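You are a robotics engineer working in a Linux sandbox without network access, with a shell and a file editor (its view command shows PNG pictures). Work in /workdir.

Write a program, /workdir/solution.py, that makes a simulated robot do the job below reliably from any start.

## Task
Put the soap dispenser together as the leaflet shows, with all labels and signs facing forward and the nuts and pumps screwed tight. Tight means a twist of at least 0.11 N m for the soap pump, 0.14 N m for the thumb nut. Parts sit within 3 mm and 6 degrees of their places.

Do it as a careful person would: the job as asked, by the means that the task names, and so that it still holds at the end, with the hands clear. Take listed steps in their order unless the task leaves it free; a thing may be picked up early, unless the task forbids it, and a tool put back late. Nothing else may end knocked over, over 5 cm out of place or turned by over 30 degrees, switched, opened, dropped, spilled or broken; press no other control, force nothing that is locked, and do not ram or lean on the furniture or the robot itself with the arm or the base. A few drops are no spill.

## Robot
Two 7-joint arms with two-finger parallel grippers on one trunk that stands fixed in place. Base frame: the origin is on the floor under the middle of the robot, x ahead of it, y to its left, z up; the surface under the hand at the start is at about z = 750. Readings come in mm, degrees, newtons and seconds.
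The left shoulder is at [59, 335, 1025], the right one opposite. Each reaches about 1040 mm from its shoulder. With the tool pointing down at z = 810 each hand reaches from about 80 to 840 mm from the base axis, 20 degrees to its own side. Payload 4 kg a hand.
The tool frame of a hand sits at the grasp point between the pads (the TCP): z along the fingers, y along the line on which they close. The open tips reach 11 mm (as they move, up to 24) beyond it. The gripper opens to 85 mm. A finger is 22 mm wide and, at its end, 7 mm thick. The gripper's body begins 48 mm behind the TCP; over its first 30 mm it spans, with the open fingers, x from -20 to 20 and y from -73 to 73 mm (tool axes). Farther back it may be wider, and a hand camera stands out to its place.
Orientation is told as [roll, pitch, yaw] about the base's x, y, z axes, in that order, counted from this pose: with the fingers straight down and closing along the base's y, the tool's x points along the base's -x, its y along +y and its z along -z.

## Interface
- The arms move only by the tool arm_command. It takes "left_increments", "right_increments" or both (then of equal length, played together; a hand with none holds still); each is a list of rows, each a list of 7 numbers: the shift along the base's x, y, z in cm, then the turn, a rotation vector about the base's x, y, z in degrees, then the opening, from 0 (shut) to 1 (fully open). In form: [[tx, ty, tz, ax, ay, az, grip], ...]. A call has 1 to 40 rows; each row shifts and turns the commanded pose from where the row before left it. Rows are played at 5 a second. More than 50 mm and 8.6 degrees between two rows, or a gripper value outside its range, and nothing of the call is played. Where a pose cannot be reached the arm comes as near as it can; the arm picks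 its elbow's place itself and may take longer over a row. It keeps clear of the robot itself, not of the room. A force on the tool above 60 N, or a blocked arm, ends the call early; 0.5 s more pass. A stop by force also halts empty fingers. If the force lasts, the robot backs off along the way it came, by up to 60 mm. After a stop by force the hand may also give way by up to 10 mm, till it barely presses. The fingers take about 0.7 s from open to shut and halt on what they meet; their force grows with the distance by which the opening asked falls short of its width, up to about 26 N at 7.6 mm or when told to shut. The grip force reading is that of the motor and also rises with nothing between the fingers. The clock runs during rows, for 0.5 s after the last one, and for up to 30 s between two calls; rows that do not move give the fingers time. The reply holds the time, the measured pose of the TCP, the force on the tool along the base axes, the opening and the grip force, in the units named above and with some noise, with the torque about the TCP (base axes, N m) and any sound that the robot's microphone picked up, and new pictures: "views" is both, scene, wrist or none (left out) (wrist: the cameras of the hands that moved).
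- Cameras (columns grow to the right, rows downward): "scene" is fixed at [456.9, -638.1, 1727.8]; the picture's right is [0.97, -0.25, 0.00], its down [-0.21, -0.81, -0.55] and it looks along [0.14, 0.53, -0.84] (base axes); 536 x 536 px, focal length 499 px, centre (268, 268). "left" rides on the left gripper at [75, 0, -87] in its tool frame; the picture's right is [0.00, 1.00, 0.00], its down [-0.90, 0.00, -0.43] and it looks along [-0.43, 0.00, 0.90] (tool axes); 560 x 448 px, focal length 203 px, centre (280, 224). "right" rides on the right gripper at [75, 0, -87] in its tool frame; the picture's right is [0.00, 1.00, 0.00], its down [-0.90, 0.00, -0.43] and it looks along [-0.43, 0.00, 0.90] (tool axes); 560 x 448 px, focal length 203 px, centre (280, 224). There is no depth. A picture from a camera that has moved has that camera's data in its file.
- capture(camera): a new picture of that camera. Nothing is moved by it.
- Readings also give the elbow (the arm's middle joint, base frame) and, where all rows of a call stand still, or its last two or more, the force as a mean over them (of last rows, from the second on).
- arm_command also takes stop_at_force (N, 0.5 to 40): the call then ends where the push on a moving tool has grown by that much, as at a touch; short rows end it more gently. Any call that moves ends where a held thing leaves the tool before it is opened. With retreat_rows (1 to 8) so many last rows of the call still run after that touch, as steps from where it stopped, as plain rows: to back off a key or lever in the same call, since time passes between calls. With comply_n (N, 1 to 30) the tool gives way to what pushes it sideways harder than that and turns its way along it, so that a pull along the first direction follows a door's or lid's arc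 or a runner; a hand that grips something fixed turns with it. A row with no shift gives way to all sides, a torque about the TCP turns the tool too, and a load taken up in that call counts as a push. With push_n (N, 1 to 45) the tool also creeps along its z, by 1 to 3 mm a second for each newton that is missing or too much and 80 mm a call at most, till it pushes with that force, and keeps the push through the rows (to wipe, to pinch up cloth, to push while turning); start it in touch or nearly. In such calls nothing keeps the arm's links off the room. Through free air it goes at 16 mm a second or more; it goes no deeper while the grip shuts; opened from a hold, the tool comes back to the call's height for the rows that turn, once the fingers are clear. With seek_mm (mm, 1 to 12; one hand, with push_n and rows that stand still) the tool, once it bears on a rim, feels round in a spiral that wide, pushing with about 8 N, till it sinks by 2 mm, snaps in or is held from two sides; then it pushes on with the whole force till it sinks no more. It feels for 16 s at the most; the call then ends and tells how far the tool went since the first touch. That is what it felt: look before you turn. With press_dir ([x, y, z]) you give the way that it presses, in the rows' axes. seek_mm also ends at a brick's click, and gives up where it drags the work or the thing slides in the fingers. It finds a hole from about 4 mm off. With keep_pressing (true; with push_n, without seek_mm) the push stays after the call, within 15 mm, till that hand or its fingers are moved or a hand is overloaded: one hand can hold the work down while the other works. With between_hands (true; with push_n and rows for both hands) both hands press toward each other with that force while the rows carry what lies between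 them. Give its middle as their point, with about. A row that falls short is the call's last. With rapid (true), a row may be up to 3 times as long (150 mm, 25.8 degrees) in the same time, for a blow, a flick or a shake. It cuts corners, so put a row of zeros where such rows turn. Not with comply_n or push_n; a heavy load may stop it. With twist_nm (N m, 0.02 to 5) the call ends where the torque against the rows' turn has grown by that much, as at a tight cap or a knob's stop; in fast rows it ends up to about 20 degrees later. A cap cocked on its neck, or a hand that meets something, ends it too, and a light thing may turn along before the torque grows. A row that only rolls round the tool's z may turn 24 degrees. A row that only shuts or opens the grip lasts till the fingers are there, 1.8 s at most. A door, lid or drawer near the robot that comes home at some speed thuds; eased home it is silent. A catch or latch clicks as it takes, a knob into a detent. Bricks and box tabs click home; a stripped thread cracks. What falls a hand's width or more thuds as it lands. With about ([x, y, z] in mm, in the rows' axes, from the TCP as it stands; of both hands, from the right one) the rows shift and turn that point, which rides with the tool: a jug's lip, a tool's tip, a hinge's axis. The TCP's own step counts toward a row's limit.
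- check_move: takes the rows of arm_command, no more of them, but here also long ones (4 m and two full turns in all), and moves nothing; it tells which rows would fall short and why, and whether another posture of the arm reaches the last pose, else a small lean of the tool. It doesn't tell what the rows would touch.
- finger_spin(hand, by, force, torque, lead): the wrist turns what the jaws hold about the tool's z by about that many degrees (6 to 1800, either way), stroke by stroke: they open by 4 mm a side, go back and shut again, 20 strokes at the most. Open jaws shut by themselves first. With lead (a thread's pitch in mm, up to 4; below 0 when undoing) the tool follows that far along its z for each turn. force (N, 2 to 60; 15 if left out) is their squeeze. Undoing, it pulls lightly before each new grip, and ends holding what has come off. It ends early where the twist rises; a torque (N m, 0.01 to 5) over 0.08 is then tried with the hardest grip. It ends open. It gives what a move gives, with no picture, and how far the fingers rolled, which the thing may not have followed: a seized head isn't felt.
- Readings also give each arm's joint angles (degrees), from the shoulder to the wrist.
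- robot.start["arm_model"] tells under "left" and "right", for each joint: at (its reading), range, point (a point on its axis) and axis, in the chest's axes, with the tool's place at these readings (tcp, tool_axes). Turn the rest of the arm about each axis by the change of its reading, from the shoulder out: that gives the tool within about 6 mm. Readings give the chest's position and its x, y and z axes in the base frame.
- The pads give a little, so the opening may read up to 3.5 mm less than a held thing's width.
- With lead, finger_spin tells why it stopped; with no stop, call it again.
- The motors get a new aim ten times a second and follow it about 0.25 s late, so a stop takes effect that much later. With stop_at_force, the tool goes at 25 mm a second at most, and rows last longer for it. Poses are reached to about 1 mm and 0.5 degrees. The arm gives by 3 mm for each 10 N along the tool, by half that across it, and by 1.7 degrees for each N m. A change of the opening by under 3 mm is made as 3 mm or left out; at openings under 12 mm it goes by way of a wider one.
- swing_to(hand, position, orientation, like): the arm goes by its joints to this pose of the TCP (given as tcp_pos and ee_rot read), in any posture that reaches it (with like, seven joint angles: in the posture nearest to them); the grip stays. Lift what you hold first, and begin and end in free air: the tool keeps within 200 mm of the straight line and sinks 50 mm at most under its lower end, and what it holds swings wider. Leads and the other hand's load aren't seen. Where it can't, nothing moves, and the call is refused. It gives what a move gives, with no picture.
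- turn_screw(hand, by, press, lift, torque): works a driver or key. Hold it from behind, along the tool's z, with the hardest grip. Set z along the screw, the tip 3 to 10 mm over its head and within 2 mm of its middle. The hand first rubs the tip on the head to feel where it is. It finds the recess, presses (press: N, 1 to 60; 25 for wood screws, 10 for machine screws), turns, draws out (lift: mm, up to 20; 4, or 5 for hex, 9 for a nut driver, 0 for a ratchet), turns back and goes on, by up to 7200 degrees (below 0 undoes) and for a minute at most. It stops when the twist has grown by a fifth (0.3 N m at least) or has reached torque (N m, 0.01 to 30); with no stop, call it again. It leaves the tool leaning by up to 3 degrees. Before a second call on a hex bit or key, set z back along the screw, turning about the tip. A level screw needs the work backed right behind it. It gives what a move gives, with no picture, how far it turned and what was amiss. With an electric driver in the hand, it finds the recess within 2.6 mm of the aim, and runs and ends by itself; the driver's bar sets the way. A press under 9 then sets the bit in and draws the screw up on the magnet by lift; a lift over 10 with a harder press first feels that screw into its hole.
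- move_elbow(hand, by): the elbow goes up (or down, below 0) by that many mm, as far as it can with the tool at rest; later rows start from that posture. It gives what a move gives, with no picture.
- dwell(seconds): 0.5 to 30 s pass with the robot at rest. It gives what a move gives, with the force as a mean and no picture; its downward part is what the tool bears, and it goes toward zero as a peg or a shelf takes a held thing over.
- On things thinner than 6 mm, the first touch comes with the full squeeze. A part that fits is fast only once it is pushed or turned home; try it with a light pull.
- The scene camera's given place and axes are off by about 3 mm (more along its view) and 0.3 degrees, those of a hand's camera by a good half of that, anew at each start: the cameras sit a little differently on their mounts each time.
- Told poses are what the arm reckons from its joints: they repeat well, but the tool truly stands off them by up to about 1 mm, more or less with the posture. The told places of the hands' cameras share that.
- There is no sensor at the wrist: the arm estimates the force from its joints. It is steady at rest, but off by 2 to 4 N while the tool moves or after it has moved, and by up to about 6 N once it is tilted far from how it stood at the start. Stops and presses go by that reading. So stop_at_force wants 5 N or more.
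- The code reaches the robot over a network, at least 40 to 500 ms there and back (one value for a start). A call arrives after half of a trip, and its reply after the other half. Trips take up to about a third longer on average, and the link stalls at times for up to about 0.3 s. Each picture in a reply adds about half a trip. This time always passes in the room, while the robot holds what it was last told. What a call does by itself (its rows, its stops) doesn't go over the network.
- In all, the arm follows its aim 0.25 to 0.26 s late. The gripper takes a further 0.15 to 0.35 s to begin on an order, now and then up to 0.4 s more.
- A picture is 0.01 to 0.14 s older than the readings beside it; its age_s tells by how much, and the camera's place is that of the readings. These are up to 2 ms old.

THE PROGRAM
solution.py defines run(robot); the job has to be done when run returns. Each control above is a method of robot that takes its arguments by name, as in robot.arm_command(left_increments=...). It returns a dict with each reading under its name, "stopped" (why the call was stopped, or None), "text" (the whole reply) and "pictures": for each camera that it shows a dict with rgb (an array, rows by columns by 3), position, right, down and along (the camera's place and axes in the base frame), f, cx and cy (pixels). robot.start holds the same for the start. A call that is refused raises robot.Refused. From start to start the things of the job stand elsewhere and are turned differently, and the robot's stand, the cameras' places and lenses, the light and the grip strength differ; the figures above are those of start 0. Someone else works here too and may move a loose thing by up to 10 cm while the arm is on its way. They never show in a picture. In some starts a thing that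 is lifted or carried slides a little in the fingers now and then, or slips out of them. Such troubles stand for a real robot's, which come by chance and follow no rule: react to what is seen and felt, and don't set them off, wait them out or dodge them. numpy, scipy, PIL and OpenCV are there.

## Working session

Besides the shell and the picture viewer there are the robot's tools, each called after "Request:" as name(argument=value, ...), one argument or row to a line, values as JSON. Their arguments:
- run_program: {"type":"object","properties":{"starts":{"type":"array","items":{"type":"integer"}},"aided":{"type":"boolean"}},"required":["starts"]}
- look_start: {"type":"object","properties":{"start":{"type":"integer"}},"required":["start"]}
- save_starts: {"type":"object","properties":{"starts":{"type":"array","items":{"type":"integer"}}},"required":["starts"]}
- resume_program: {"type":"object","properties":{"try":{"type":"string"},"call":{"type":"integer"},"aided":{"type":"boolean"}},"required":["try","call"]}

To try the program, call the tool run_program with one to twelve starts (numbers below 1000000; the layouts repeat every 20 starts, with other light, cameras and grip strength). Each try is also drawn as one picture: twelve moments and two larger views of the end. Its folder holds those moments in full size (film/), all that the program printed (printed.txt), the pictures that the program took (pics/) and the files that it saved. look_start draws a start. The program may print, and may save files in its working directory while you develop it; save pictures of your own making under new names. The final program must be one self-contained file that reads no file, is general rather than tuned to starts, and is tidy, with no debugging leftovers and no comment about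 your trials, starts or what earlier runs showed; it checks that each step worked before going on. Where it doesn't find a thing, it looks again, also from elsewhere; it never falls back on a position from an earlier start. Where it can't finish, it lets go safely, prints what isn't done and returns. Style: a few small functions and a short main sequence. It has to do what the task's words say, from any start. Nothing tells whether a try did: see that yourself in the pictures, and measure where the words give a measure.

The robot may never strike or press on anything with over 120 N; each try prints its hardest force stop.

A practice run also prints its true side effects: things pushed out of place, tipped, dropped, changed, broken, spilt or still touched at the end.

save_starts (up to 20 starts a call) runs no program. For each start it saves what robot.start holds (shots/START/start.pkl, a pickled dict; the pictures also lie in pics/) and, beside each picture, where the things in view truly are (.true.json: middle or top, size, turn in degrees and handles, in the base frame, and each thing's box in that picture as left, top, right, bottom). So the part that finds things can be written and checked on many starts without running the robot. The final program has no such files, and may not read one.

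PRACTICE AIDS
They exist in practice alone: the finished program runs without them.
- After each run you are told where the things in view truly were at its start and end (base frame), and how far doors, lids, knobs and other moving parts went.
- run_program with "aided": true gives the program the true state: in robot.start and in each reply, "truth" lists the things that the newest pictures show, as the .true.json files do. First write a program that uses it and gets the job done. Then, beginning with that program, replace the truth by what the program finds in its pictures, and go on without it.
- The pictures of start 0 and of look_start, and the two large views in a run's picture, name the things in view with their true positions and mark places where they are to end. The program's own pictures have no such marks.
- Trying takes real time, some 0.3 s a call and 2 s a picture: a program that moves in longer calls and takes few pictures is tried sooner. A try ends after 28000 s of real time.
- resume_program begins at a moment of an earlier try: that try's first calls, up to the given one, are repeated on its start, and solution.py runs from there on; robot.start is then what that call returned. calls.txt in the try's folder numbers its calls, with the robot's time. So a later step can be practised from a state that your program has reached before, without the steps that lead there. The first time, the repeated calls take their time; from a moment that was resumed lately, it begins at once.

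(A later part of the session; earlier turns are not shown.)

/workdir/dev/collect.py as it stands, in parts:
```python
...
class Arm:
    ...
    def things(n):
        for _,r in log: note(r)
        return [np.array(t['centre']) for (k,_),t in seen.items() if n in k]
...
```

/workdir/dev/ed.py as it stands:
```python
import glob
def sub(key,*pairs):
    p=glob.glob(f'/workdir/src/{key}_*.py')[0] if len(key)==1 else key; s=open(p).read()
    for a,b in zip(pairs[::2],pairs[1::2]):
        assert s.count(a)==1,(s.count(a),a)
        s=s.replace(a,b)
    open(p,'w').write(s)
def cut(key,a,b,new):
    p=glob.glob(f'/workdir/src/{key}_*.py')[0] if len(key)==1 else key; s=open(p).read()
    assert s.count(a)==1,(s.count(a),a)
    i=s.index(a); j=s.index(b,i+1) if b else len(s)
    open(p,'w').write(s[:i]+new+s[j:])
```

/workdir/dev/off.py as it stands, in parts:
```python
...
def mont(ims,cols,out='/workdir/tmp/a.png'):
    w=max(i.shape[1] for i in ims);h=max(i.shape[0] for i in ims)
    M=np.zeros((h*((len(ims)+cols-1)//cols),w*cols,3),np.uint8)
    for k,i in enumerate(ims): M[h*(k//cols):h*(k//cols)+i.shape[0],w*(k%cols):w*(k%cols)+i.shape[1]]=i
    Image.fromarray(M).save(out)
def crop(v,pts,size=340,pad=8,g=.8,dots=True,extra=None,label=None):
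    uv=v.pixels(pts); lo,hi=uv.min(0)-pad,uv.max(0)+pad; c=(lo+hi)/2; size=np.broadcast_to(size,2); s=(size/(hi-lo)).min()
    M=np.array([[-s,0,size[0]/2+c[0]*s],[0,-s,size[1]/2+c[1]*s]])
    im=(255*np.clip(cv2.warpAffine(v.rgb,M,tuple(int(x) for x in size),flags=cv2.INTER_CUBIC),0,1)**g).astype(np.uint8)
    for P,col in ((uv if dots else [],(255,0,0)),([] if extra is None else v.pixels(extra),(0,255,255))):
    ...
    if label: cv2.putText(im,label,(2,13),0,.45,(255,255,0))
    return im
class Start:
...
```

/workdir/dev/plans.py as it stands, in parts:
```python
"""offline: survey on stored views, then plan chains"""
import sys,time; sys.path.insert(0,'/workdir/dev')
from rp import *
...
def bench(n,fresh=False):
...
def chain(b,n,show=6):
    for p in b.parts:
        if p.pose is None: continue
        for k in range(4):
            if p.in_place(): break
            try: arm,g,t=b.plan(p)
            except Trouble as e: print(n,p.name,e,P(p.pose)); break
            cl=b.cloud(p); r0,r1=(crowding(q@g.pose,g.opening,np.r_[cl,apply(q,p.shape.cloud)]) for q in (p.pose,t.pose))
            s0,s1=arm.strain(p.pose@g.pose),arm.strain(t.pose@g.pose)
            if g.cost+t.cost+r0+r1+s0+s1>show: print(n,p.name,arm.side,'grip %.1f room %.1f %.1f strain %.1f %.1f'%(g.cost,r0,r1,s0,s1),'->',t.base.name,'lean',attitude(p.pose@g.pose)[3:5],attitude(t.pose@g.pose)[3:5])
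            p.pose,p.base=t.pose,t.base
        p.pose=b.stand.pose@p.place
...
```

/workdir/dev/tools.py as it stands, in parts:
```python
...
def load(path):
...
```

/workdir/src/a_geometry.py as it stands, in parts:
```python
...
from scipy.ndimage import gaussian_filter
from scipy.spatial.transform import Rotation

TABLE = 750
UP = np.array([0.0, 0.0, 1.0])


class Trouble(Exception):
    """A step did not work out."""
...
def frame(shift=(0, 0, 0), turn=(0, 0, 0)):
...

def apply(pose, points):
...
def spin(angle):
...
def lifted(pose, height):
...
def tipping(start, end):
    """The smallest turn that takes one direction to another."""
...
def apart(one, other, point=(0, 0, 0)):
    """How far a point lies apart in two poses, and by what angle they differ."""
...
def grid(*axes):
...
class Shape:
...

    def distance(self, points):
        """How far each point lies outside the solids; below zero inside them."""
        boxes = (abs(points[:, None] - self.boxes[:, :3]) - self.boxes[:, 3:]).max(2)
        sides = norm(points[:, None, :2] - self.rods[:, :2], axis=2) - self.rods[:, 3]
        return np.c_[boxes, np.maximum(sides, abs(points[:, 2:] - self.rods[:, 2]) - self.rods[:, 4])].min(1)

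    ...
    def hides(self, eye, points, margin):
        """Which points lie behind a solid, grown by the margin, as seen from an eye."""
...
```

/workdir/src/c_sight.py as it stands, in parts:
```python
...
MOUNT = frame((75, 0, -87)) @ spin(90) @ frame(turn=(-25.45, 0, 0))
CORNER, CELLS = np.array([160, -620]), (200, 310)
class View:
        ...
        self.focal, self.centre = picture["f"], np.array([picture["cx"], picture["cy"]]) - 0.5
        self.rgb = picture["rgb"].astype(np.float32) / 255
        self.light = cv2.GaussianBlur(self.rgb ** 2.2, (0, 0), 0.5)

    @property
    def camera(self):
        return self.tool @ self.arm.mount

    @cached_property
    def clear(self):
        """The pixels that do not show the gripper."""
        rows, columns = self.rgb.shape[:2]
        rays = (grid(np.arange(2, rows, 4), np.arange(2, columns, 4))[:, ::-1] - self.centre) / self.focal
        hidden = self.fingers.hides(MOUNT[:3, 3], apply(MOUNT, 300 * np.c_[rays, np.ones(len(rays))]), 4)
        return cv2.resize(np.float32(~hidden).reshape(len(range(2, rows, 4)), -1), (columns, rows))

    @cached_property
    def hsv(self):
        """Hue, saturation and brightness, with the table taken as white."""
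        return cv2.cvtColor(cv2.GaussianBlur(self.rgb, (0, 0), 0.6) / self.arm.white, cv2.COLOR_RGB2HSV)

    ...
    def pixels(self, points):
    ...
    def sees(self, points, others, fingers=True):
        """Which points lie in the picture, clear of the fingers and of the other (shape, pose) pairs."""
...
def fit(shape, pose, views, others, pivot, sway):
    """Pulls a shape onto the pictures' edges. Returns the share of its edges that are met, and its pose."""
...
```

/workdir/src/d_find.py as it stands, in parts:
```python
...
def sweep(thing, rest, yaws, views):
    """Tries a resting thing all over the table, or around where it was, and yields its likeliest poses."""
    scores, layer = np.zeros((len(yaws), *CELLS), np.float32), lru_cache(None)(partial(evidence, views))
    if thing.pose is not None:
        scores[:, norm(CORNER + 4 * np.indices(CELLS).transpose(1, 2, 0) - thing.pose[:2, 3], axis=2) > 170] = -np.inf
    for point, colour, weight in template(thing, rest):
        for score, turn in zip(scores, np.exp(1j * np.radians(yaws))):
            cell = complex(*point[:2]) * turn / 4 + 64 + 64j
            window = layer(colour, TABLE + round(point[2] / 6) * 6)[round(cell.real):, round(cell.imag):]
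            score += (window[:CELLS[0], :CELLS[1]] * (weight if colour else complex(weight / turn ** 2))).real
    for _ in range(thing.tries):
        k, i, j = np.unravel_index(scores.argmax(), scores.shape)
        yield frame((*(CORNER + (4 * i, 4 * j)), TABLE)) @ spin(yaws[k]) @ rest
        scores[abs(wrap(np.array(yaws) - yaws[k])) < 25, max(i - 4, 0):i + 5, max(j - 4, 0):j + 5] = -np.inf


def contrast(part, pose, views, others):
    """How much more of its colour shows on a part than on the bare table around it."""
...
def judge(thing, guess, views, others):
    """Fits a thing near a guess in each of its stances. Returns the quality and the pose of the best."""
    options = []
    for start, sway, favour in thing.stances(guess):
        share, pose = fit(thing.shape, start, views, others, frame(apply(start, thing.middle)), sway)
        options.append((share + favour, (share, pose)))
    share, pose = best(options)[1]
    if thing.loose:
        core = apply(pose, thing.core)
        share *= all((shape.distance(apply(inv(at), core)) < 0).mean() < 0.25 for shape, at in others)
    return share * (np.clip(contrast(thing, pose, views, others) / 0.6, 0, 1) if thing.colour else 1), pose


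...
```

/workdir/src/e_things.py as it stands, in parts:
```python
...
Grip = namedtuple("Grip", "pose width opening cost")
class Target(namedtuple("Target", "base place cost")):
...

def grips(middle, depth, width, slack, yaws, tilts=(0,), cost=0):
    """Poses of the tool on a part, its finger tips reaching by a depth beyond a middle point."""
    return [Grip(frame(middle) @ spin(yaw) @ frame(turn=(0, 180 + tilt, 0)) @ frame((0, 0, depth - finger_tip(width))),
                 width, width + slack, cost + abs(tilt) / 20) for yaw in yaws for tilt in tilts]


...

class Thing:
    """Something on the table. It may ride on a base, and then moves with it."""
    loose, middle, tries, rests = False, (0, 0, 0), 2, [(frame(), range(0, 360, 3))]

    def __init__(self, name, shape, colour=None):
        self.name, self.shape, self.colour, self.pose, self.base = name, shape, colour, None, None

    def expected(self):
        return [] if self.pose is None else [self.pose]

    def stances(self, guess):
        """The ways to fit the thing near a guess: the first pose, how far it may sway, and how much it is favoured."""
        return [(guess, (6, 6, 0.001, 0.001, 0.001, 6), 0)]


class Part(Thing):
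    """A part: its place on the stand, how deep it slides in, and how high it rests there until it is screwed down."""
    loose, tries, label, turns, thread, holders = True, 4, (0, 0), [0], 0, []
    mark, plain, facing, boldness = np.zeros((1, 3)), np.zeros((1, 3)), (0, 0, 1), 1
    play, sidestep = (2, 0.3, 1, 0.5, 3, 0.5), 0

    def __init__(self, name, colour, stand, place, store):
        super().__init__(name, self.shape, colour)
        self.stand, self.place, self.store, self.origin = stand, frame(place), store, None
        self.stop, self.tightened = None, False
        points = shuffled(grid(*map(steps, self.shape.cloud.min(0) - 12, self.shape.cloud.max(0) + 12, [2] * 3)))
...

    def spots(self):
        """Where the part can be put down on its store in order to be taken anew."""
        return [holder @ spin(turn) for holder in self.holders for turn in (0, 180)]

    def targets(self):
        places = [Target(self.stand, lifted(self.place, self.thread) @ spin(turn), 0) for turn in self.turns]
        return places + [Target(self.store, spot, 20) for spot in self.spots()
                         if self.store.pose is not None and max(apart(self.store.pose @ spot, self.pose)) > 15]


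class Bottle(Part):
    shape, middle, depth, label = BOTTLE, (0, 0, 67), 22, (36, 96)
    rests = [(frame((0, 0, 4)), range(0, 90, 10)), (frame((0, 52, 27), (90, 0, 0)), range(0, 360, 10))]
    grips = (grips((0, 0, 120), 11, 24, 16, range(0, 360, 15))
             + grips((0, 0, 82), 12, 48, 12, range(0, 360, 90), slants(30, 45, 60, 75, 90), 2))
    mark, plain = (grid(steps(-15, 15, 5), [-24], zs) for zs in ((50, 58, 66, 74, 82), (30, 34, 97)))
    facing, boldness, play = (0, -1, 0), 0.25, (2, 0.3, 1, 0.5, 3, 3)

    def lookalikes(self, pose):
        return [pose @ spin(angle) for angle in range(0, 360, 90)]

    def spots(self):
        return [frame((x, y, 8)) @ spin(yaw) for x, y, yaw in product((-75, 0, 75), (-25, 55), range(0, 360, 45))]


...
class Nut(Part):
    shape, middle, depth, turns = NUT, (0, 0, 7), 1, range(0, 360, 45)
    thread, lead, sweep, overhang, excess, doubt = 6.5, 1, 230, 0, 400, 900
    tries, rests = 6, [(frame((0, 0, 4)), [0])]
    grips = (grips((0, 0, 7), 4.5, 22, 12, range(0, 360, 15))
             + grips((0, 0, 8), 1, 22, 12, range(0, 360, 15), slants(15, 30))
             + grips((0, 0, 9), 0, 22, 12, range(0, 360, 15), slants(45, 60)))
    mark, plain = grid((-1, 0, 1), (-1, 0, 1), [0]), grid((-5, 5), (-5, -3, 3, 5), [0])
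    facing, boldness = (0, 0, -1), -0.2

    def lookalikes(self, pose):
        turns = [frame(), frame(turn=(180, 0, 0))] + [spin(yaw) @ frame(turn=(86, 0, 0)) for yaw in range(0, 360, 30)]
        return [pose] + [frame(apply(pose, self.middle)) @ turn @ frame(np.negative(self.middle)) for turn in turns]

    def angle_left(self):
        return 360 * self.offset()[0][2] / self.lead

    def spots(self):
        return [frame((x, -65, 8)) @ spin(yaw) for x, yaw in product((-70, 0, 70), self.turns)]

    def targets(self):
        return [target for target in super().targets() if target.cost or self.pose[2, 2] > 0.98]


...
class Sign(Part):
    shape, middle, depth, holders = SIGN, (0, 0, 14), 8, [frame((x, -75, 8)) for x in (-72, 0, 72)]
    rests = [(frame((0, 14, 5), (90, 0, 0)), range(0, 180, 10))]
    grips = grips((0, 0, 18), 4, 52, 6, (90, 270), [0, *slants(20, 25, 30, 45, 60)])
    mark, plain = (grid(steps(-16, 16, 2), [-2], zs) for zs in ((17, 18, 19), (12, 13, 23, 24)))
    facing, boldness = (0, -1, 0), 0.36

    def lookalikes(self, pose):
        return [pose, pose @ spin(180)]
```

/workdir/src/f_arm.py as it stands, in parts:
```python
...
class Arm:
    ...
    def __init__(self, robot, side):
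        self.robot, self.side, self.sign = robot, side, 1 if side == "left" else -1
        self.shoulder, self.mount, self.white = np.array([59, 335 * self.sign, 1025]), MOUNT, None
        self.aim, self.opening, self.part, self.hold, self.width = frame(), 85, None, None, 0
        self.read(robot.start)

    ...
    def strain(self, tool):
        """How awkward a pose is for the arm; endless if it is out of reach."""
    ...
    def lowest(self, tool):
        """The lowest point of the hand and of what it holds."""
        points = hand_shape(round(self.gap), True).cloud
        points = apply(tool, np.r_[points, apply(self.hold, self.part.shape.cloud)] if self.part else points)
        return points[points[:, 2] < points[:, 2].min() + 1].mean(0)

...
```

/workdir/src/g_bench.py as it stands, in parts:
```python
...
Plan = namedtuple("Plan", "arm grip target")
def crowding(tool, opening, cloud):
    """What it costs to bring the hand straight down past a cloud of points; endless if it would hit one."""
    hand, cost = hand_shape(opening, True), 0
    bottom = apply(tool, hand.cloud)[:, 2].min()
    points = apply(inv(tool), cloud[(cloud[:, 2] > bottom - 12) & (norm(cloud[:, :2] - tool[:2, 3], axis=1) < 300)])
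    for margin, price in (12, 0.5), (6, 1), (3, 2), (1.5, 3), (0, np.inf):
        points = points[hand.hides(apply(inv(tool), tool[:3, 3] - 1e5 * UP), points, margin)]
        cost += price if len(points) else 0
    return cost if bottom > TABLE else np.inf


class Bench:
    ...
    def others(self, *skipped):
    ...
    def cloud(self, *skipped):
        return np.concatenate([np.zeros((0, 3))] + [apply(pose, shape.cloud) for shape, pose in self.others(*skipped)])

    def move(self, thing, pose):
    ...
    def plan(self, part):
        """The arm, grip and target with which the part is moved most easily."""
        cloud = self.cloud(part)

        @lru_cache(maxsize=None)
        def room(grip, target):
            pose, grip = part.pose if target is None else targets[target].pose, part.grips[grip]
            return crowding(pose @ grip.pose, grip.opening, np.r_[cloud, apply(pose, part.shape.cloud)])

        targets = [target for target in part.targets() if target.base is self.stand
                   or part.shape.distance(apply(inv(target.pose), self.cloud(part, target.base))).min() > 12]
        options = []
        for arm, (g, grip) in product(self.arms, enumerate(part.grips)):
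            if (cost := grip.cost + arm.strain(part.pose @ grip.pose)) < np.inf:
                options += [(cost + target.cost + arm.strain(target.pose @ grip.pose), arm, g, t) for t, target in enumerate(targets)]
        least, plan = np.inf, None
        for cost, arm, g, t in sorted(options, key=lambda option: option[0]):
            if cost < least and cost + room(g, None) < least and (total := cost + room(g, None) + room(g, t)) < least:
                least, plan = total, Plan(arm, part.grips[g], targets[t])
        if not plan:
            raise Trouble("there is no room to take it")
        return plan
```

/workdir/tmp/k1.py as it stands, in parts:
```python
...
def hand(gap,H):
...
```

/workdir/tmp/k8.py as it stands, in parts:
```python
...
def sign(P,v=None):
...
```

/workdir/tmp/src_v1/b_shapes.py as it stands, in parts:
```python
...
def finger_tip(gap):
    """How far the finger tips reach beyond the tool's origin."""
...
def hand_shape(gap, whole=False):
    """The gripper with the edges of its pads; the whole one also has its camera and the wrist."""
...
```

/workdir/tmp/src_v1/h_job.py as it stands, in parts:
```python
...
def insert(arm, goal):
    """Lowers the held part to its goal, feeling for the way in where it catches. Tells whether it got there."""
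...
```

```bash
cd /workdir && cat > tmp/q.py <<'EOF'
import sys; sys.path.insert(0,'dev')
from plans import *
ims=[]
for n,c in ((25,(440,-473,765)),(28,(410,-421,765)),(31,(423,-316,765)),(35,(410,-485,765)),(38,(406,-365,765)),(39,(588,-299,765))):
    b=bench(n); s=Start(n,ns); V=s.v('survey'); p=b.parts[5]; p.pose=None; pose=frame(np.subtract(c,(0,0,7))); O=b.others(p)
    share,f=fit(p.shape,pose,V,O,frame(c),(6,6,2,.001,.001,6))
    print(n,'share %.2f contrast %.2f'%(share,contrast(p,f,V,O)),'judge %.2f'%judge(p,pose,V,O)[0],[ (g[:2,3].round().tolist(),round(judge(p,g,V,O)[0],2)) for g in sweep(p,*p.rests[0],V)])
    W=[v for v in V if v.sees(np.array([c],float),[])[0]]
    for v in (W[::-1]+[W[0]]*4)[:4]:
        ims.append(crop(v,apply(pose,p.shape.cloud),170,14,dots=False,label=f'{n} {v.arm.side[0]}'))
        u=v.pixels(np.array([c],float))[0].round().astype(int); print('    ',v.hsv[u[1],u[0]],v.hsv[u[1]-12,u[0]-12])
mont(ims,8)
EOF
OMP_NUM_THREADS=1 python3 tmp/q.py
```

```text
25 share 0.92 contrast 0.73 judge 0.92 [([436.0, -476.0], np.float64(0.0)), ([500.0, -240.0], np.float64(0.0)), ([948.0, 336.0], np.float64(0.23)), ([948.0, 284.0], np.float64(0.2)), ([616.0, -20.0], np.float64(0.0)), ([948.0, 308.0], np.float64(0.09))]
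     [45.58  0.49  1.19] [36.33  0.34  1.22]
     [43.53  0.55  0.93] [298.97   0.02   0.36]
     [43.76  0.41  1.12] [35.13  0.14  0.93]
     [43.76  0.41  1.12] [35.13  0.14  0.93]
28 share 0.87 contrast 0.84 judge 0.87 [([408.0, -420.0], np.float64(0.0)), ([444.0, -296.0], np.float64(0.0)), ([948.0, 336.0], np.float64(0.26)), ([948.0, 280.0], np.float64(0.22)), ([948.0, 316.0], np.float64(0.12)), ([592.0, 324.0], np.float64(0.0))]
     [45.18  0.6   1.04] [35.99  0.33  1.1 ]
     [43.68  0.59  0.9 ] [37.81  0.33  1.05]
     [44.86  0.52  0.98] [207.41   0.06   0.89]
     [44.86  0.52  0.98] [207.41   0.06   0.89]
31 share 0.86 contrast 0.60 judge 0.86 [([276.0, -296.0], np.float64(0.0)), ([424.0, -316.0], np.float64(0.0)), ([896.0, 368.0], np.float64(0.36)), ([948.0, 324.0], np.float64(0.09)), ([924.0, 344.0], np.float64(0.14)), ([948.0, 280.0], np.float64(0.28))]
     [50.39  0.33  1.55] [36.5   0.31  1.31]
     [212.04   0.07   0.37] [34.65  0.27  0.97]
     [45.72  0.46  1.16] [35.84  0.34  1.38]
     [45.12  0.36  1.45] [35.99  0.34  1.4 ]
35 share 0.83 contrast 0.87 judge 0.83 [([408.0, -488.0], np.float64(0.0)), ([940.0, 360.0], np.float64(0.48)), ([488.0, -520.0], np.float64(0.0)), ([948.0, 340.0], np.float64(0.06)), ([544.0, 284.0], np.float64(0.0)), ([948.0, 272.0], np.float64(0.06))]
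     [43.02  0.67  1.19] [35.25  0.25  1.32]
     [45.92  0.77  0.67] [38.53  0.29  1.12]
     [42.64  0.55  0.93] [214.27   0.11   1.07]
     [42.64  0.55  0.93] [214.27   0.11   1.07]
38 share 0.86 contrast 0.78 judge 0.86 [([404.0, -364.0], np.float64(0.0)), ([592.0, -276.0], np.float64(0.0)), ([948.0, 376.0], np.float64(0.26)), ([920.0, 392.0], np.float64(0.58)), ([592.0, 468.0], np.float64(0.0)), ([620.0, 352.0], np.float64(0.0))]
     [44.43  0.5   1.3 ] [34.61  0.24  0.91]
     [42.46  0.6   0.79] [37.38  0.3   0.99]
     [44.58  0.54  0.92] [34.16  0.21  1.  ]
     [44.58  0.54  0.92] [34.16  0.21  1.  ]
39 share 0.88 contrast 0.81 judge 0.88 [([480.0, -268.0], np.float64(0.0)), ([948.0, 372.0], np.float64(0.2)), ([588.0, -300.0], np.float64(0.0)), ([948.0, 340.0], np.float64(0.12)), ([592.0, 396.0], np.float64(0.0)), ([596.0, -8.0], np.float64(0.0))]
     [53.52  0.03  0.6 ] [20.8   0.01  1.02]
     [45.71  0.39  1.51] [37.75  0.23  1.01]
     [214.73   0.05   0.3 ] [246.72   0.01   0.31]
     [214.73   0.05   0.3 ] [246.72   0.01   0.31]
```

View /workdir/tmp/a.png

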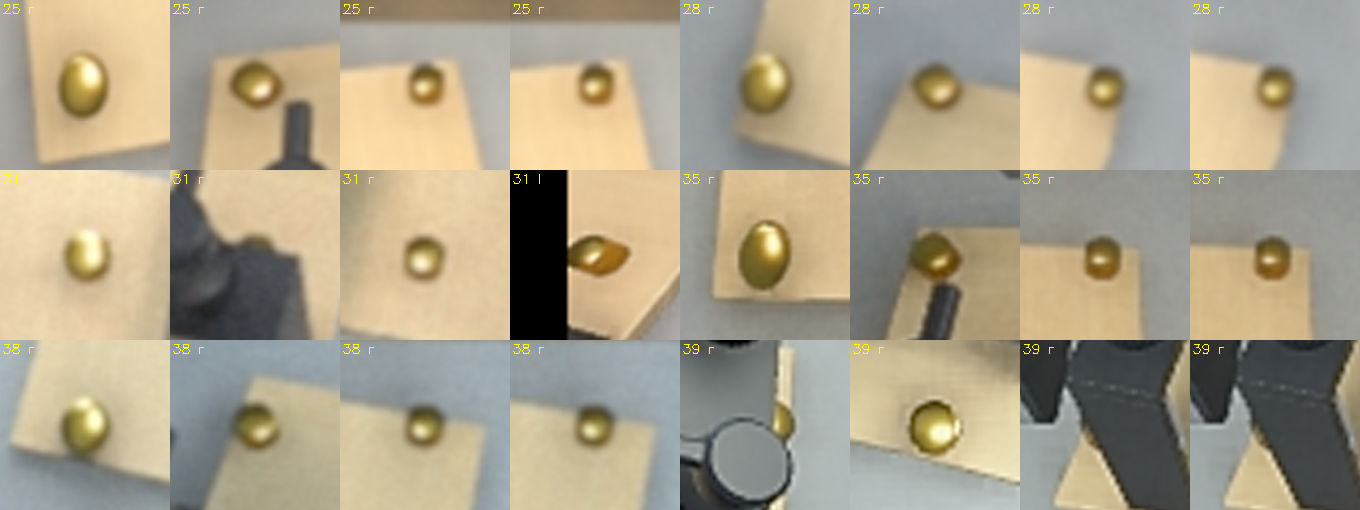

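```bash
cd /workdir && for r in 020_start0 020_start1 020_start13 020_start3 020_start5 021_start1 021_start8; do echo $r; grep -hE "IN_PLACE.*(pump|nut) True" runs/$r/debug.txt | cut -c1-130; done; python3 - <<'EOF'
import pickle,glob
for r in ('021_start1','021_start8','020_start0','020_start3'):
    d=pickle.load(open(f'/workdir/runs/{r}/looks.pkl','rb'))
    T=[l['truth'] for l in d['looks'] if sum('soap pump' in t['name'] for t in l['truth'])==3][-1]
    print(r,[(t['name'][-6:],t['yaw'],t['centre'][2]) for t in T if 'pump' in t['name'] or 'stand' in t['name'] or 'nut' in t['name']], max(c[3].get(c[2]+'_grip_force',0) for c in d['calls']))
EOF
```

```text
020_start0
[183 497s] IN_PLACE left thumb nut True [0.1 0.1 6.4] [  0.1   0.1 135.4]
[251 668s] IN_PLACE left thumb nut True [ 0.  -0.2  0.2] [ -0.   -0.  105.3]
[358 971s] IN_PLACE right thumb nut True [0.9 0.5 6.7] [ 0.1 -0.1  0.1]
[393 1043s] IN_PLACE right thumb nut True [0.3 0.1 4.9] [   0.    -0.  -157.1]
[446 1167s] IN_PLACE right thumb nut True [0.4 0.7 0.6] [  0.    0.1 131.5]
[481 1245s] IN_PLACE right thumb nut True [0.5 0.2 0.4] [  0.    0.1 132. ]
[509 1316s] IN_PLACE shampoo pump True [-0.4  0.6  5.8] [-0.1 -0.2 -2.9]
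020_start1
[224 615s] IN_PLACE left thumb nut True [-0.  -0.   6.5] [ -0.    0.2 -45.5]
[250 669s] IN_PLACE left thumb nut True [0.2 0.1 6.1] [  0.    0.  151.7]
[286 751s] IN_PLACE left thumb nut True [0.1 0.1 4.6] [  -0.    -0.  -106.2]
[307 791s] IN_PLACE left thumb nut True [ 0.  -0.1  4.6] [ -0.   0. 150.]
[330 836s] IN_PLACE left thumb nut True [0.  0.1 4.2] [ -0.    0.  112.7]
[351 876s] IN_PLACE left thumb nut True [0. 0. 4.] [-0.   0.  71.1]
[372 918s] IN_PLACE left thumb nut True [0.1 0.  4.1] [-0.   0.  35.8]
[420 1025s] IN_PLACE left thumb nut True [0.2 0.1 0.8] [ -0.  -0. -80.]
[441 1065s] IN_PLACE left thumb nut True [0.1 0.1 0.9] [ -0.1   0.1 -92.2]
020_start13
[203 598s] IN_PLACE left thumb nut True [-0.1  0.6  6.3] [  0.7   0.1 134.2]
[263 770s] IN_PLACE left thumb nut True [-0.3  0.2  4.8] [ 0.  -0.  -0.5]
[306 897s] IN_PLACE left thumb nut True [-0.1  0.3  4.2] [-0.1 -0.  88.3]
[342 998s] IN_PLACE right thumb nut True [ 0.3 -0.1  7.2] [  -0.3    0.  -134.6]
[388 1117s] IN_PLACE right thumb nut True [0.2 0.  4.2] [  0.    0.  164.3]
[431 1219s] IN_PLACE right thumb nut True [ 0.4 -0.1  1. ] [   0.     0.  -142.2]
[459 1302s] IN_PLACE shampoo pump True [0.  0.3 6.6] [0.1 0.2 2.8]
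[539 1550s] IN_PLACE shampoo pump True [-0.3 -0.2  2.5] [   0.     0.  -144.1]
[567 1637s] IN_PLACE conditioner pump True [-0.6  0.5  6.8] [ 0.3  0.3 -3.6]
020_start3
[221 627s] IN_PLACE left thumb nut True [-0.1  0.3  6.4] [ 0.3 -0.  -2. ]
[267 734s] IN_PLACE left thumb nut True [-0.   0.2  5.1] [-0.  -0.   6.8]
[306 822s] IN_PLACE left thumb nut True [-0.4 -0.   3. ] [ -0.1   0.1 122.4]
[327 868s] IN_PLACE left thumb nut True [-0.6 -0.2  2.9] [-0.  -0.  56.7]
[361 940s] IN_PLACE left thumb nut True [-0.1  0.   2.6] [   0.    -0.  -102.6]
[394 1010s] IN_PLACE left thumb nut True [-0.2  0.2  1.8] [-0. -0. -3.]
[423 1086s] IN_PLACE right thumb nut True [-0.   0.1  6.7] [   0.2   -0.  -135.2]
[468 1199s] IN_PLACE right thumb nut True [-0.   0.1  6.7] [0.  0.  1.2]
[510 1298s] IN_PLACE right thumb nut True [0.  0.2 5.4] [ 0.  0. 97.]
[548 1395s] IN_PLACE shampoo pump True [ 0.4 -0.1  7. ] [-0.4 -0.2 -5. ]
[590 1498s] IN_PLACE shampoo pump True [-0.2  1.4  2.6] [   0.    -0.  -157.5]
020_start5
[199 546s] IN_PLACE left thumb nut True [-0.1 -0.1  5.9] [ -0.4  -0.2 134.5]
[234 616s] IN_PLACE left thumb nut True [ 0.  -0.1  4.8] [-0.  -0.  99.9]
[269 715s] IN_PLACE right thumb nut True [ 0.1 -0.1  6.7] [ -0.   -0.1 -44.6]
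[307 792s] IN_PLACE right thumb nut True [0.1 0.  4.8] [ -0.    0.  -47.9]
[352 889s] IN_PLACE right thumb nut True [-0.   0.2  1.8] [ 0.  -0.  48.9]
[380 943s] IN_PLACE right thumb nut True [0.2 0.2 0.8] [ -0.   -0.  102.5]
[410 1006s] IN_PLACE right thumb nut True [0.3 0.3 0.7] [  0.   -0.  -78.5]
[446 1097s] IN_PLACE shampoo pump True [ 0.1 -0.1  6.3] [-0.4 -0.3 -0.2]
021_start1
[200 560s] IN_PLACE left thumb nut True [-0.  -0.   6.9] [ 0.2  1.3 43.1] left 2479
[291 762s] IN_PLACE left thumb nut True [-0.1 -0.   0.5] [-0.   0.  82.6] left 180
[344 907s] IN_PLACE right thumb nut True [ 0.2 -0.1  5.9] [-0.6 -1.   1.1] left 2129
[433 1103s] IN_PLACE right thumb nut True [0.3 0.1 0.3] [-0.  -0.  29.9] left 93
[463 1186s] IN_PLACE shampoo pump True [0.4 0.3 6. ] [-0.1  0.1 -0.2] left 720
[505 1282s] IN_PLACE shampoo pump True [ 0.4 -0.1 -0.1] [-0.  -0.  -0.6] left -0
[535 1371s] IN_PLACE conditioner pump True [ 0.3 -0.9  6. ] [ 0.3  0.5 -0.8] left 720
[577 1465s] IN_PLACE conditioner pump True [-0.1 -0.6  0. ] [-0.  -0.  -1.2] left -0
[605 1548s] IN_PLACE body wash pump True [-0.2  0.1  5.6] [ 0.1  0.1 -0.4] left 720
[647 1644s] IN_PLACE body wash pump True [-0.1  0.  -0.2] [-0. -0. -1.] left -1
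021_start8
[249 778s] IN_PLACE left thumb nut True [-0.1 -0.   7.6] [ 0.6  1.  88.1] left 2720
[352 1023s] IN_PLACE left thumb nut True [-0.3 -0.   1.5] [  -0.    -0.  -112.4] left 550
[397 1127s] IN_PLACE left thumb nut True [-0.2 -0.   1.5] [ 0. -0. 59.] left 534
[440 1223s] IN_PLACE left thumb nut True [-0.2 -0.1  1.4] [  -0.    -0.  -116.5] left 521
[485 1326s] IN_PLACE left thumb nut True [-0.2 -0.1  1.4] [ 0.  -0.  82.7] left 516
[528 1424s] IN_PLACE left thumb nut True [-0.2 -0.3  1.3] [ -0.   -0.  -73.3] left 471
[563 1522s] IN_PLACE right thumb nut True [0.3 0.1 6.7] [  -0.1    0.1 -100.3] left 2427
[656 1738s] IN_PLACE right thumb nut True [ 0.1 -0.1  1.1] [ -0.1   0.1 -99.2] left 409
[686 1828s] IN_PLACE shampoo pump True [-0.6  0.   6.5] [0.2 0.2 0.2] left 720
[728 1931s] IN_PLACE shampoo pump True [-0.  -0.2  0.8] [-0.  -0.  -1.9] left -2
[758 2027s] IN_PLACE conditioner pump True [0.2 0.7 6.9] [-0.   0.2 -0.7] left 720
[800 2132s] IN_PLACE conditioner pump True [-0.3  0.1  0.9] [-0.  -0.  -1.8] left -1
[830 2224s] IN_PLACE body wash pump True [-0.2  0.2  6.5] [-0.   0.1  0.6] left 720
[872 2329s] IN_PLACE body wash pump True [ 0.2 -1.2 -0.1] [-0. -0. -1.] left -2
021_start1 [(' stand', 92.0, 817.0), ('p pump', 91.0, 855.0), ('p pump', 90.0, 855.0), ('p pump', 90.0, 855.0), ('mb nut', -151.0, 883.0), (' board', -99.0, 809.0)] 35.8
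021_start8 [(' stand', 99.0, 817.0), ('p pump', 98.0, 855.0), ('p pump', 97.0, 855.0), ('p pump', 97.0, 855.0), ('mb nut', -5.0, 883.0), ('mb nut', 167.0, 883.0), (' board', -103.0, 809.0)] 26.6
020_start0 [(' stand', -131.0, 817.0), ('p pump', -96.0, 856.0), ('p pump', -90.0, 842.0), ('p pump', -90.0, 842.0), ('mb nut', -116.0, 883.0), ('mb nut', 156.0, 883.0), (' board', -90.0, 809.0)] 26.5
020_start3 [(' stand', -122.0, 817.0), ('p pump', -127.0, 855.0), ('p pump', -96.0, 842.0), ('p pump', -96.0, 842.0), ('mb nut', -5.0, 887.0), ('mb nut', 48.0, 884.0), (' board', -96.0, 809.0)] 36.5
```

```bash
cd /workdir && cat > tmp/e1.py <<'EOF'
import sys; sys.path.insert(0,'/workdir/dev')
from ed import *
sub('a','from scipy.spatial.transform','from scipy.spatial import ConvexHull\nfrom scipy.spatial.transform',
'''    def distance(self, points):''','''    @cached_property
    def corners(self):
        return self.cloud[ConvexHull(self.cloud).vertices]

    def distance(self, points):''',
'''UP = np.array([0.0, 0.0, 1.0])
''','''UP = np.array([0.0, 0.0, 1.0])
SHOULDERS = {"left": np.array([59, 335, 1025]), "right": np.array([59, -335, 1025])}
''')
sub('d','''    if thing.pose is not None:
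        scores[:, norm(CORNER + 4 * np.indices(CELLS).transpose(1, 2, 0) - thing.pose[:2, 3], axis=2) > 170] = -np.inf
''','''    cells = CORNER + 4 * np.indices(CELLS).transpose(1, 2, 0)
    if thing.loose:
        scores[:, np.min([norm(cells - shoulder[:2], axis=2) for shoulder in SHOULDERS.values()], 0) > 770] = -np.inf
    if thing.pose is not None:
        scores[:, norm(cells - thing.pose[:2, 3], axis=2) > 170] = -np.inf
''','yield frame((*(CORNER + (4 * i, 4 * j)), TABLE))','yield frame((*cells[i, j], TABLE))')
cut('e','def grips(','class Thing','''def grips(middle, depth, width, slack, yaws, tilts=(0,), cost=0, aside=0):
    """Poses of the tool on a part, its finger tips reaching by a depth beyond a middle point."""
    return [Grip(frame(middle) @ spin(yaw) @ frame(turn=(0, 180 + tilt, 0))
                 @ frame((aside * np.sign(tilt), 0, depth - finger_tip(width))), width, width + slack, cost + abs(tilt) / 20)
            for yaw in yaws for tilt in tilts]


def slants(*angles):
    return [*angles, *(-angle for angle in angles)]


''')
sub('e','loose, tries, label, turns, thread, holders = True, 4, (0, 0), [0], 0, []','loose, tries, label, turns, thread = True, 4, (0, 0), [0], 0\n    holders, places, leans = [], [], []')
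cut('e','''    def spots(self):
        """Where the part''','class Bottle','''    def spots(self):
        """Where the part can be put down on its store in order to be taken anew, the more upright the better."""
        yield from (Target(self.store, holder @ spin(yaw), 20) for holder in self.holders for yaw in (0, 180))
        now, twist = norm(tipping(self.pose[:3, 2], UP)), np.degrees(np.arctan2(*self.pose[2, :2]))
        for (x, y), lean, yaw in product(self.places, {min(lean, now) for lean in self.leans}, range(-180, 180, 45)):
            pose = spin(yaw) @ frame(turn=(lean, 0, 0)) @ spin(twist) @ frame(np.negative(self.middle))
            height = 8 - apply(pose, self.shape.corners)[:, 2].min()
            yield Target(self.store, frame((x, y, height)) @ pose, 20 + (lean > 45) * (lean + abs(yaw) / 4) / 4)

    def targets(self):
        own = [Target(self.stand, lifted(self.place, self.thread) @ spin(turn), 0) for turn in self.turns]
        spots = [] if self.store.pose is None else self.spots()
        return own + [spot for spot in spots if max(apart(spot.pose, self.pose)) > 15]


''')
sub('e','''             + grips((0, 0, 82), 12, 48, 12, range(0, 360, 90), slants(30, 45, 60, 75, 90), 2))
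''','''             + grips((0, 0, 82), 12, 48, 12, range(0, 360, 90), slants(30, 45, 60, 75), 2)
             + grips((0, 0, 60), 4, 48, 12, range(0, 360, 90), slants(90, 105), 2)
             + grips((0, 0, 60), -7, 48, 10, range(0, 360, 90), slants(75, 90, 105), 5))
    places, leans = grid((-75, 0, 75), (0, 50)), (0, 90)
''','''
    def spots(self):
        return [frame((x, y, 8)) @ spin(yaw) for x, y, yaw in product((-75, 0, 75), (-25, 55), range(0, 360, 45))]
''','',
'tries, rests = 6, [(frame((0, 0, 4)), [0])]','rests, places, leans = [(frame((0, 0, z)), [0]) for z in (0, 8)], grid((-70, 0, 70), [-60]), (0, 35, 90, 112)',
'''             + grips((0, 0, 8), 1, 22, 12, range(0, 360, 15), slants(15, 30))
             + grips((0, 0, 9), 0, 22, 12, range(0, 360, 15), slants(45, 60)))
''','''             + grips((0, 0, 7), 2, 22, 12, range(0, 360, 15), slants(*range(15, 181, 15)), 1, 5)
             + grips((0, 0, 7), 5, 22, 12, range(0, 360, 15), slants(60, 75, 90, 105), -1, 5))
''','''    def spots(self):
        return [frame((x, -65, 8)) @ spin(yaw) for x, yaw in product((-70, 0, 70), self.turns)]

''','',
'rests = [(frame((0, 14, 5), (90, 0, 0)), range(0, 180, 10))]','rests = [(frame((0, 14, z), (90, 0, 0)), range(0, 180, 10)) for z in (2, 10)]')
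sub('f','np.array([59, 335 * self.sign, 1025]), MOUNT','SHOULDERS[side], MOUNT',
'''        points = hand_shape(round(self.gap), True).cloud
        points = apply(tool, np.r_[points, apply(self.hold, self.part.shape.cloud)] if self.part else points)
''','''        points = hand_shape(round(self.gap), True).corners
        points = apply(tool, np.r_[points, apply(self.hold, self.part.shape.corners)] if self.part else points)
''')
sub('g','''    bottom = apply(tool, hand.cloud)[:, 2].min()
    points = apply(inv(tool), cloud[(cloud[:, 2] > bottom - 12) & (norm(cloud[:, :2] - tool[:2, 3], axis=1) < 300)])
''','''    corners = apply(tool, hand.corners)
    if corners[:, 2].min() < TABLE + 0.5:
        return np.inf
    points = apply(inv(tool), cloud[((cloud > corners.min(0) - 15) & (cloud < corners.max(0) + (15, 15, 999))).all(1)])
''','    return cost if bottom > TABLE else np.inf\n','    return cost\n',
'''        return np.concatenate([np.zeros((0, 3))] + [apply(pose, shape.cloud) for shape, pose in self.others(*skipped)])
''','''        """Points on the tops of the things."""
        points = np.concatenate([np.zeros((0, 3))] + [apply(pose, shape.cloud) for shape, pose in self.others(*skipped)])
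        points = points[np.argsort(-points[:, 2])]
        return points[np.unique(points[:, :2] // 0.7 @ (1e4, 1), return_index=True)[1]]
''')
cut('g','''        targets = [target for target in part.targets()''',None,'''        nearby = self.cloud(part, part.store)
        targets = [target for target in part.targets() if target.base is self.stand or part.shape.distance(
            apply(inv(target.pose), nearby[norm(nearby[:, :2] - target.pose[:2, 3], axis=1) < 150] * (1, 1, 0) + (0, 0, target.pose[2, 3]))).min(initial=99) > 12]
        options = []
        for arm, (g, grip) in product(self.arms, enumerate(part.grips)):
            if (cost := grip.cost + arm.strain(part.pose @ grip.pose)) < np.inf and (cost := cost + room(g, None)) < np.inf:
                options += [(cost + target.cost + arm.strain(target.pose @ grip.pose), arm, g, t) for t, target in enumerate(targets)]
        least, plan = np.inf, None
        for cost, arm, g, t in sorted(options, key=lambda option: option[0]):
            if cost < least and cost + room(g, t) < least:
                least, plan = cost + room(g, t), Plan(arm, part.grips[g], targets[t])
        if not plan:
            raise Trouble("there is no room to take it")
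        return plan
''')
cut('g','''        nearby = self.cloud(part, part.store)''','''        options = []''','''        def vacant(pose):
            return not part.shape.hides(apply(inv(pose), pose[:3, 3] - 1e5 * UP), apply(inv(pose), nearby), 12).any()

        nearby = self.cloud(part, part.store)
        targets = [target for target in part.targets() if target.base is self.stand or vacant(target.pose)]
''')
EOF
python3 tmp/e1.py; sed -i 's/if g.cost+t.cost+r0+r1+s0+s1>show:/if g.cost+t.cost+r0+r1+s0+s1>show+7*(p.shape is SIGN):/; s/try: arm,g,t=b.plan(p)/try: t0=time.time(); arm,g,t=b.plan(p)/; s/attitude(t.pose@g.pose)\[3:5\])$/attitude(t.pose@g.pose)[3:5],P(t.place),"%.1fs"%(time.time()-t0))/; s/p.pose,p.base=t.pose,t.base/p.pose,p.base=(levelled(t.pose,p.middle) if t.cost else t.pose),t.base/' dev/plans.py;  export OMP_NUM_THREADS=1; time ( python3 dev/plans.py old $(seq 20 29) > tmp/o1 2>&1 & python3 dev/plans.py old $(seq 30 39) > tmp/o2 2>&1; wait ); cat tmp/o1 tmp/o2
```

```text
20 right thumb nut right grip 4.8 room 6.5 0.5 strain 1.2 0.8 -> pump board lean [9.3  3.68] [ 28.66 -27.91] 72.8,-62.8,14.3 y-134.3 t35.0 0.5s
20 body wash sign left grip 0.0 room 1.5 1.5 strain 0.0 0.0 -> refill board lean [-0.  0.] [-0.  0.] 0.0,-75.0,8.0 y0.0 t0.0 0.1s
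22 body wash refill left grip 5.8 room 0.5 0.5 strain 0.9 1.1 -> refill board lean [ 0.47 14.99] [-75.   -0.3] 0.0,50.0,8.0 y90.0 t0.0 1.0s
22 right thumb nut right grip 2.5 room 3.5 0.5 strain 0.7 0.0 -> stand lean [ 8.44 28.79] [-28.6   -9.07] 125.0,16.0,132.5 y-135.0 t0.0 1.4s
22 shampoo sign there is no room to take it 843.9,-442.3,756.3 y85.0 t90.0
22 body wash sign left grip 1.0 room 1.5 1.5 strain 0.1 0.1 -> refill board lean [-0.07 20.  ] [-0.08 20.  ] 72.0,-75.0,8.0 y0.0 t0.0 0.2s
23 body wash sign left grip 1.0 room 1.5 1.5 strain 0.1 0.0 -> refill board lean [ 0.04 20.  ] [ 0.03 20.  ] 72.0,-75.0,8.0 y0.0 t0.0 0.3s
24 shampoo refill there is no room to take it 555.7,233.9,778.3 y-176.8 t89.7
24 shampoo sign left grip 0.0 room 3.5 3.5 strain 0.3 1.9 -> refill board lean [0. 0.] [ 0. -0.] 0.0,-75.0,8.0 y180.0 t0.0 0.2s
24 shampoo sign left grip 0.0 room 3.5 3.5 strain 0.3 1.9 -> refill board lean [-0.  0.] [ 0. -0.] 0.0,-75.0,8.0 y0.0 t0.0 0.1s
24 shampoo sign left grip 0.0 room 3.5 3.5 strain 0.3 1.9 -> refill board lean [-0.  0.] [ 0. -0.] 0.0,-75.0,8.0 y180.0 t0.0 0.2s
24 shampoo sign left grip 0.0 room 3.5 3.5 strain 0.3 1.9 -> refill board lean [-0.  0.] [ 0. -0.] 0.0,-75.0,8.0 y0.0 t0.0 0.2s
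24 conditioner sign left grip 0.0 room 1.5 1.5 strain 0.3 1.5 -> refill board lean [0. 0.] [ 0. -0.] 72.0,-75.0,8.0 y180.0 t0.0 0.2s
24 body wash sign left grip 0.0 room 1.5 1.5 strain 0.2 0.3 -> refill board lean [0. 0.] [ 0. -0.] 72.0,-75.0,8.0 y0.0 t0.0 0.2s
24 body wash sign left grip 0.0 room 1.5 1.5 strain 0.3 0.2 -> refill board lean [-0.  0.] [ 0. -0.] -72.0,-75.0,8.0 y0.0 t0.0 0.2s
24 body wash sign left grip 0.0 room 1.5 1.5 strain 0.2 0.3 -> refill board lean [-0.  0.] [ 0. -0.] 72.0,-75.0,8.0 y0.0 t0.0 0.2s
24 body wash sign left grip 0.0 room 1.5 1.5 strain 0.3 0.2 -> refill board lean [-0.  0.] [ 0. -0.] -72.0,-75.0,8.0 y0.0 t0.0 0.2s
25 left thumb nut there is no room to take it 499.6,-238.7,749.3 y0.3 t0.0
25 body wash sign left grip 0.0 room 1.5 1.5 strain 0.2 0.2 -> refill board lean [-0.52  3.11] [ 0. -0.] 72.0,-75.0,8.0 y0.0 t0.0 0.2s
26 shampoo refill left grip 6.5 room 3.5 0.5 strain 0.1 1.9 -> refill board lean [0. 0.] [ 63.71 -63.57] 75.0,0.0,8.0 y-135.0 t0.0 0.3s
26 shampoo sign left grip 0.0 room 3.5 3.5 strain 0.3 1.7 -> refill board lean [0. 0.] [-0. -0.] 0.0,-75.0,8.0 y180.0 t0.0 0.1s
26 shampoo sign left grip 0.0 room 3.5 3.5 strain 0.3 1.7 -> refill board lean [-0.  0.] [-0. -0.] 0.0,-75.0,8.0 y0.0 t0.0 0.1s
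26 shampoo sign left grip 0.0 room 3.5 3.5 strain 0.3 1.7 -> refill board lean [-0.  0.] [-0. -0.] 0.0,-75.0,8.0 y180.0 t0.0 0.1s
26 shampoo sign left grip 0.0 room 3.5 3.5 strain 0.3 1.7 -> refill board lean [-0.  0.] [-0. -0.] 0.0,-75.0,8.0 y0.0 t0.0 0.1s
26 body wash sign left grip 0.0 room 1.5 1.5 strain 0.3 0.3 -> refill board lean [0. 0.] [-0. -0.] 72.0,-75.0,8.0 y0.0 t0.0 0.2s
27 right thumb nut right grip 2.5 room 3.5 0.5 strain 0.5 0.0 -> stand lean [29.02 -7.61] [ -4.95 -29.59] 125.0,16.0,132.5 y180.0 t0.0 1.1s
27 body wash sign left grip 1.0 room 1.5 1.5 strain 0.3 0.2 -> refill board lean [ 0.02 20.  ] [ 0.02 20.  ] 72.0,-75.0,8.0 y0.0 t0.0 0.2s
28 body wash sign left grip 0.0 room 1.5 1.5 strain 0.3 0.2 -> refill board lean [0. 0.] [ 0. -0.] 72.0,-75.0,8.0 y0.0 t0.0 0.2s
30 left thumb nut right grip 2.5 room 3.5 0.5 strain 0.0 0.1 -> stand lean [-29.03   7.56] [ -7.04 -29.16] -125.0,16.0,132.5 y180.0 t0.0 1.3s
30 right thumb nut there is no room to take it 357.0,-275.3,761.2 y3.9 t90.0
30 body wash sign left grip 1.0 room 1.5 1.5 strain 0.1 0.0 -> refill board lean [ 0.01 20.  ] [ 0.01 20.  ] 72.0,-75.0,8.0 y0.0 t0.0 0.1s
30 body wash sign left grip 0.0 room 1.5 1.5 strain 0.3 0.5 -> refill board lean [0. 0.] [ 0. -0.] 0.0,-75.0,8.0 y0.0 t0.0 0.2s
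30 body wash sign left grip 0.0 room 1.5 1.5 strain 0.5 0.3 -> refill board lean [0. 0.] [ 0. -0.] 72.0,-75.0,8.0 y0.0 t0.0 0.2s
30 body wash sign left grip 0.0 room 1.5 1.5 strain 0.3 0.5 -> refill board lean [0. 0.] [ 0. -0.] 0.0,-75.0,8.0 y0.0 t0.0 0.2s
31 body wash sign left grip 1.0 room 1.5 1.5 strain 0.3 0.1 -> refill board lean [-0.02 20.  ] [-0.03 20.  ] 72.0,-75.0,8.0 y0.0 t0.0 0.1s
32 shampoo refill right grip 8.8 room 1.5 1.5 strain 0.5 1.1 -> refill board lean [15.    0.22] [ -0.2 -75. ] 75.0,50.0,8.0 y-0.0 t0.0 0.4s
32 right thumb nut there is no room to take it 282.2,-289.0,760.2 y91.1 t90.0
32 body wash sign left grip 1.0 room 1.5 1.5 strain 0.3 0.2 -> refill board lean [ 0.35 20.  ] [ 0.05 20.  ] 72.0,-75.0,8.0 y0.0 t0.0 0.1s
33 left thumb nut right grip 1.8 room 3.5 0.5 strain 1.0 1.0 -> stand lean [ 3.9  14.48] [ -3.49 -14.59] -125.0,16.0,132.5 y-90.0 t0.0 1.2s
33 shampoo sign there is no room to take it 481.5,315.3,760.7 y-88.6 t0.0
33 body wash sign left grip 0.0 room 1.5 1.5 strain 0.1 0.1 -> refill board lean [0. 0.] [-0.  0.] 72.0,-75.0,8.0 y0.0 t0.0 0.1s
34 conditioner sign left grip 0.0 room 1.5 1.5 strain 0.9 0.0 -> refill board lean [ 0. -0.] [-0.  0.] 72.0,-75.0,8.0 y180.0 t0.0 0.2s
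34 body wash sign left grip 0.0 room 1.5 1.5 strain 0.1 0.0 -> refill board lean [ 0. -0.] [-0.  0.] 72.0,-75.0,8.0 y0.0 t0.0 0.2s
34 body wash sign left grip 0.0 room 1.5 1.5 strain 0.0 0.1 -> refill board lean [-0.  0.] [-0.  0.] 0.0,-75.0,8.0 y0.0 t0.0 0.2s
36 body wash refill left grip 3.5 room 1.5 3.5 strain 0.4 0.3 -> stand lean [-29.95  -1.66] [-29.34  -6.26] 70.0,16.0,12.0 y0.0 t0.0 1.0s
36 body wash sign left grip 0.0 room 1.5 1.5 strain 0.1 0.0 -> refill board lean [ 0. -0.] [ 0. -0.] 72.0,-75.0,8.0 y0.0 t0.0 0.1s
37 shampoo sign there is no room to take it 329.8,319.2,758.0 y-90.0 t0.0
37 conditioner sign right grip 0.0 room 1.5 1.5 strain 0.9 0.7 -> refill board lean [0. 0.] [ 0. -0.] 72.0,-75.0,8.0 y180.0 t0.0 0.7s
37 body wash sign left grip 1.0 room 1.5 1.5 strain 0.2 0.2 -> refill board lean [ 0.01 20.  ] [ 0. 20.] 72.0,-75.0,8.0 y0.0 t0.0 0.2s
37 body wash sign left grip 1.0 room 1.5 1.5 strain 0.2 0.2 -> refill board lean [ 0. 20.] [ 0. 20.] -72.0,-75.0,8.0 y0.0 t0.0 0.2s
37 body wash sign left grip 1.0 room 1.5 1.5 strain 0.2 0.2 -> refill board lean [ 0. 20.] [ 0. 20.] 72.0,-75.0,8.0 y0.0 t0.0 0.2s
37 body wash sign left grip 1.0 room 1.5 1.5 strain 0.2 0.2 -> refill board lean [ 0. 20.] [ 0. 20.] -72.0,-75.0,8.0 y0.0 t0.0 0.2s
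38 shampoo sign left grip 0.0 room 3.5 3.5 strain 0.3 1.9 -> refill board lean [0. 0.] [-0. -0.] 0.0,-75.0,8.0 y180.0 t0.0 0.2s
38 shampoo sign left grip 0.0 room 3.5 3.5 strain 1.9 0.3 -> refill board lean [-0. -0.] [-0. -0.] 0.0,-75.0,8.0 y0.0 t0.0 0.1s
38 shampoo sign left grip 0.0 room 3.5 3.5 strain 1.9 0.3 -> refill board lean [-0. -0.] [-0. -0.] 0.0,-75.0,8.0 y180.0 t0.0 0.2s
38 shampoo sign left grip 0.0 room 3.5 3.5 strain 1.9 0.3 -> refill board lean [-0. -0.] [-0. -0.] 0.0,-75.0,8.0 y0.0 t0.0 0.1s
38 body wash sign left grip 0.0 room 1.5 1.5 strain 0.2 0.3 -> refill board lean [-0.  0.] [-0. -0.] 72.0,-75.0,8.0 y0.0 t0.0 0.2s
38 body wash sign left grip 0.0 room 1.5 1.5 strain 0.3 0.2 -> refill board lean [0. 0.] [-0. -0.] -72.0,-75.0,8.0 y0.0 t0.0 0.2s
38 body wash sign left grip 0.0 room 1.5 1.5 strain 0.2 0.3 -> refill board lean [0. 0.] [-0. -0.] 72.0,-75.0,8.0 y0.0 t0.0 0.2s
38 body wash sign left grip 0.0 room 1.5 1.5 strain 0.3 0.2 -> refill board lean [0. 0.] [-0. -0.] -72.0,-75.0,8.0 y0.0 t0.0 0.2s
39 shampoo sign left grip 0.0 room 3.5 3.5 strain 0.3 1.7 -> refill board lean [0. 0.] [ 0. -0.] 0.0,-75.0,8.0 y180.0 t0.0 0.2s
39 body wash sign left grip 0.0 room 1.5 1.5 strain 0.3 0.3 -> refill board lean [0. 0.] [ 0. -0.] 72.0,-75.0,8.0 y0.0 t0.0 0.2s
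real	1m11.120s
user	2m0.408s
sys	0m0.776s
```

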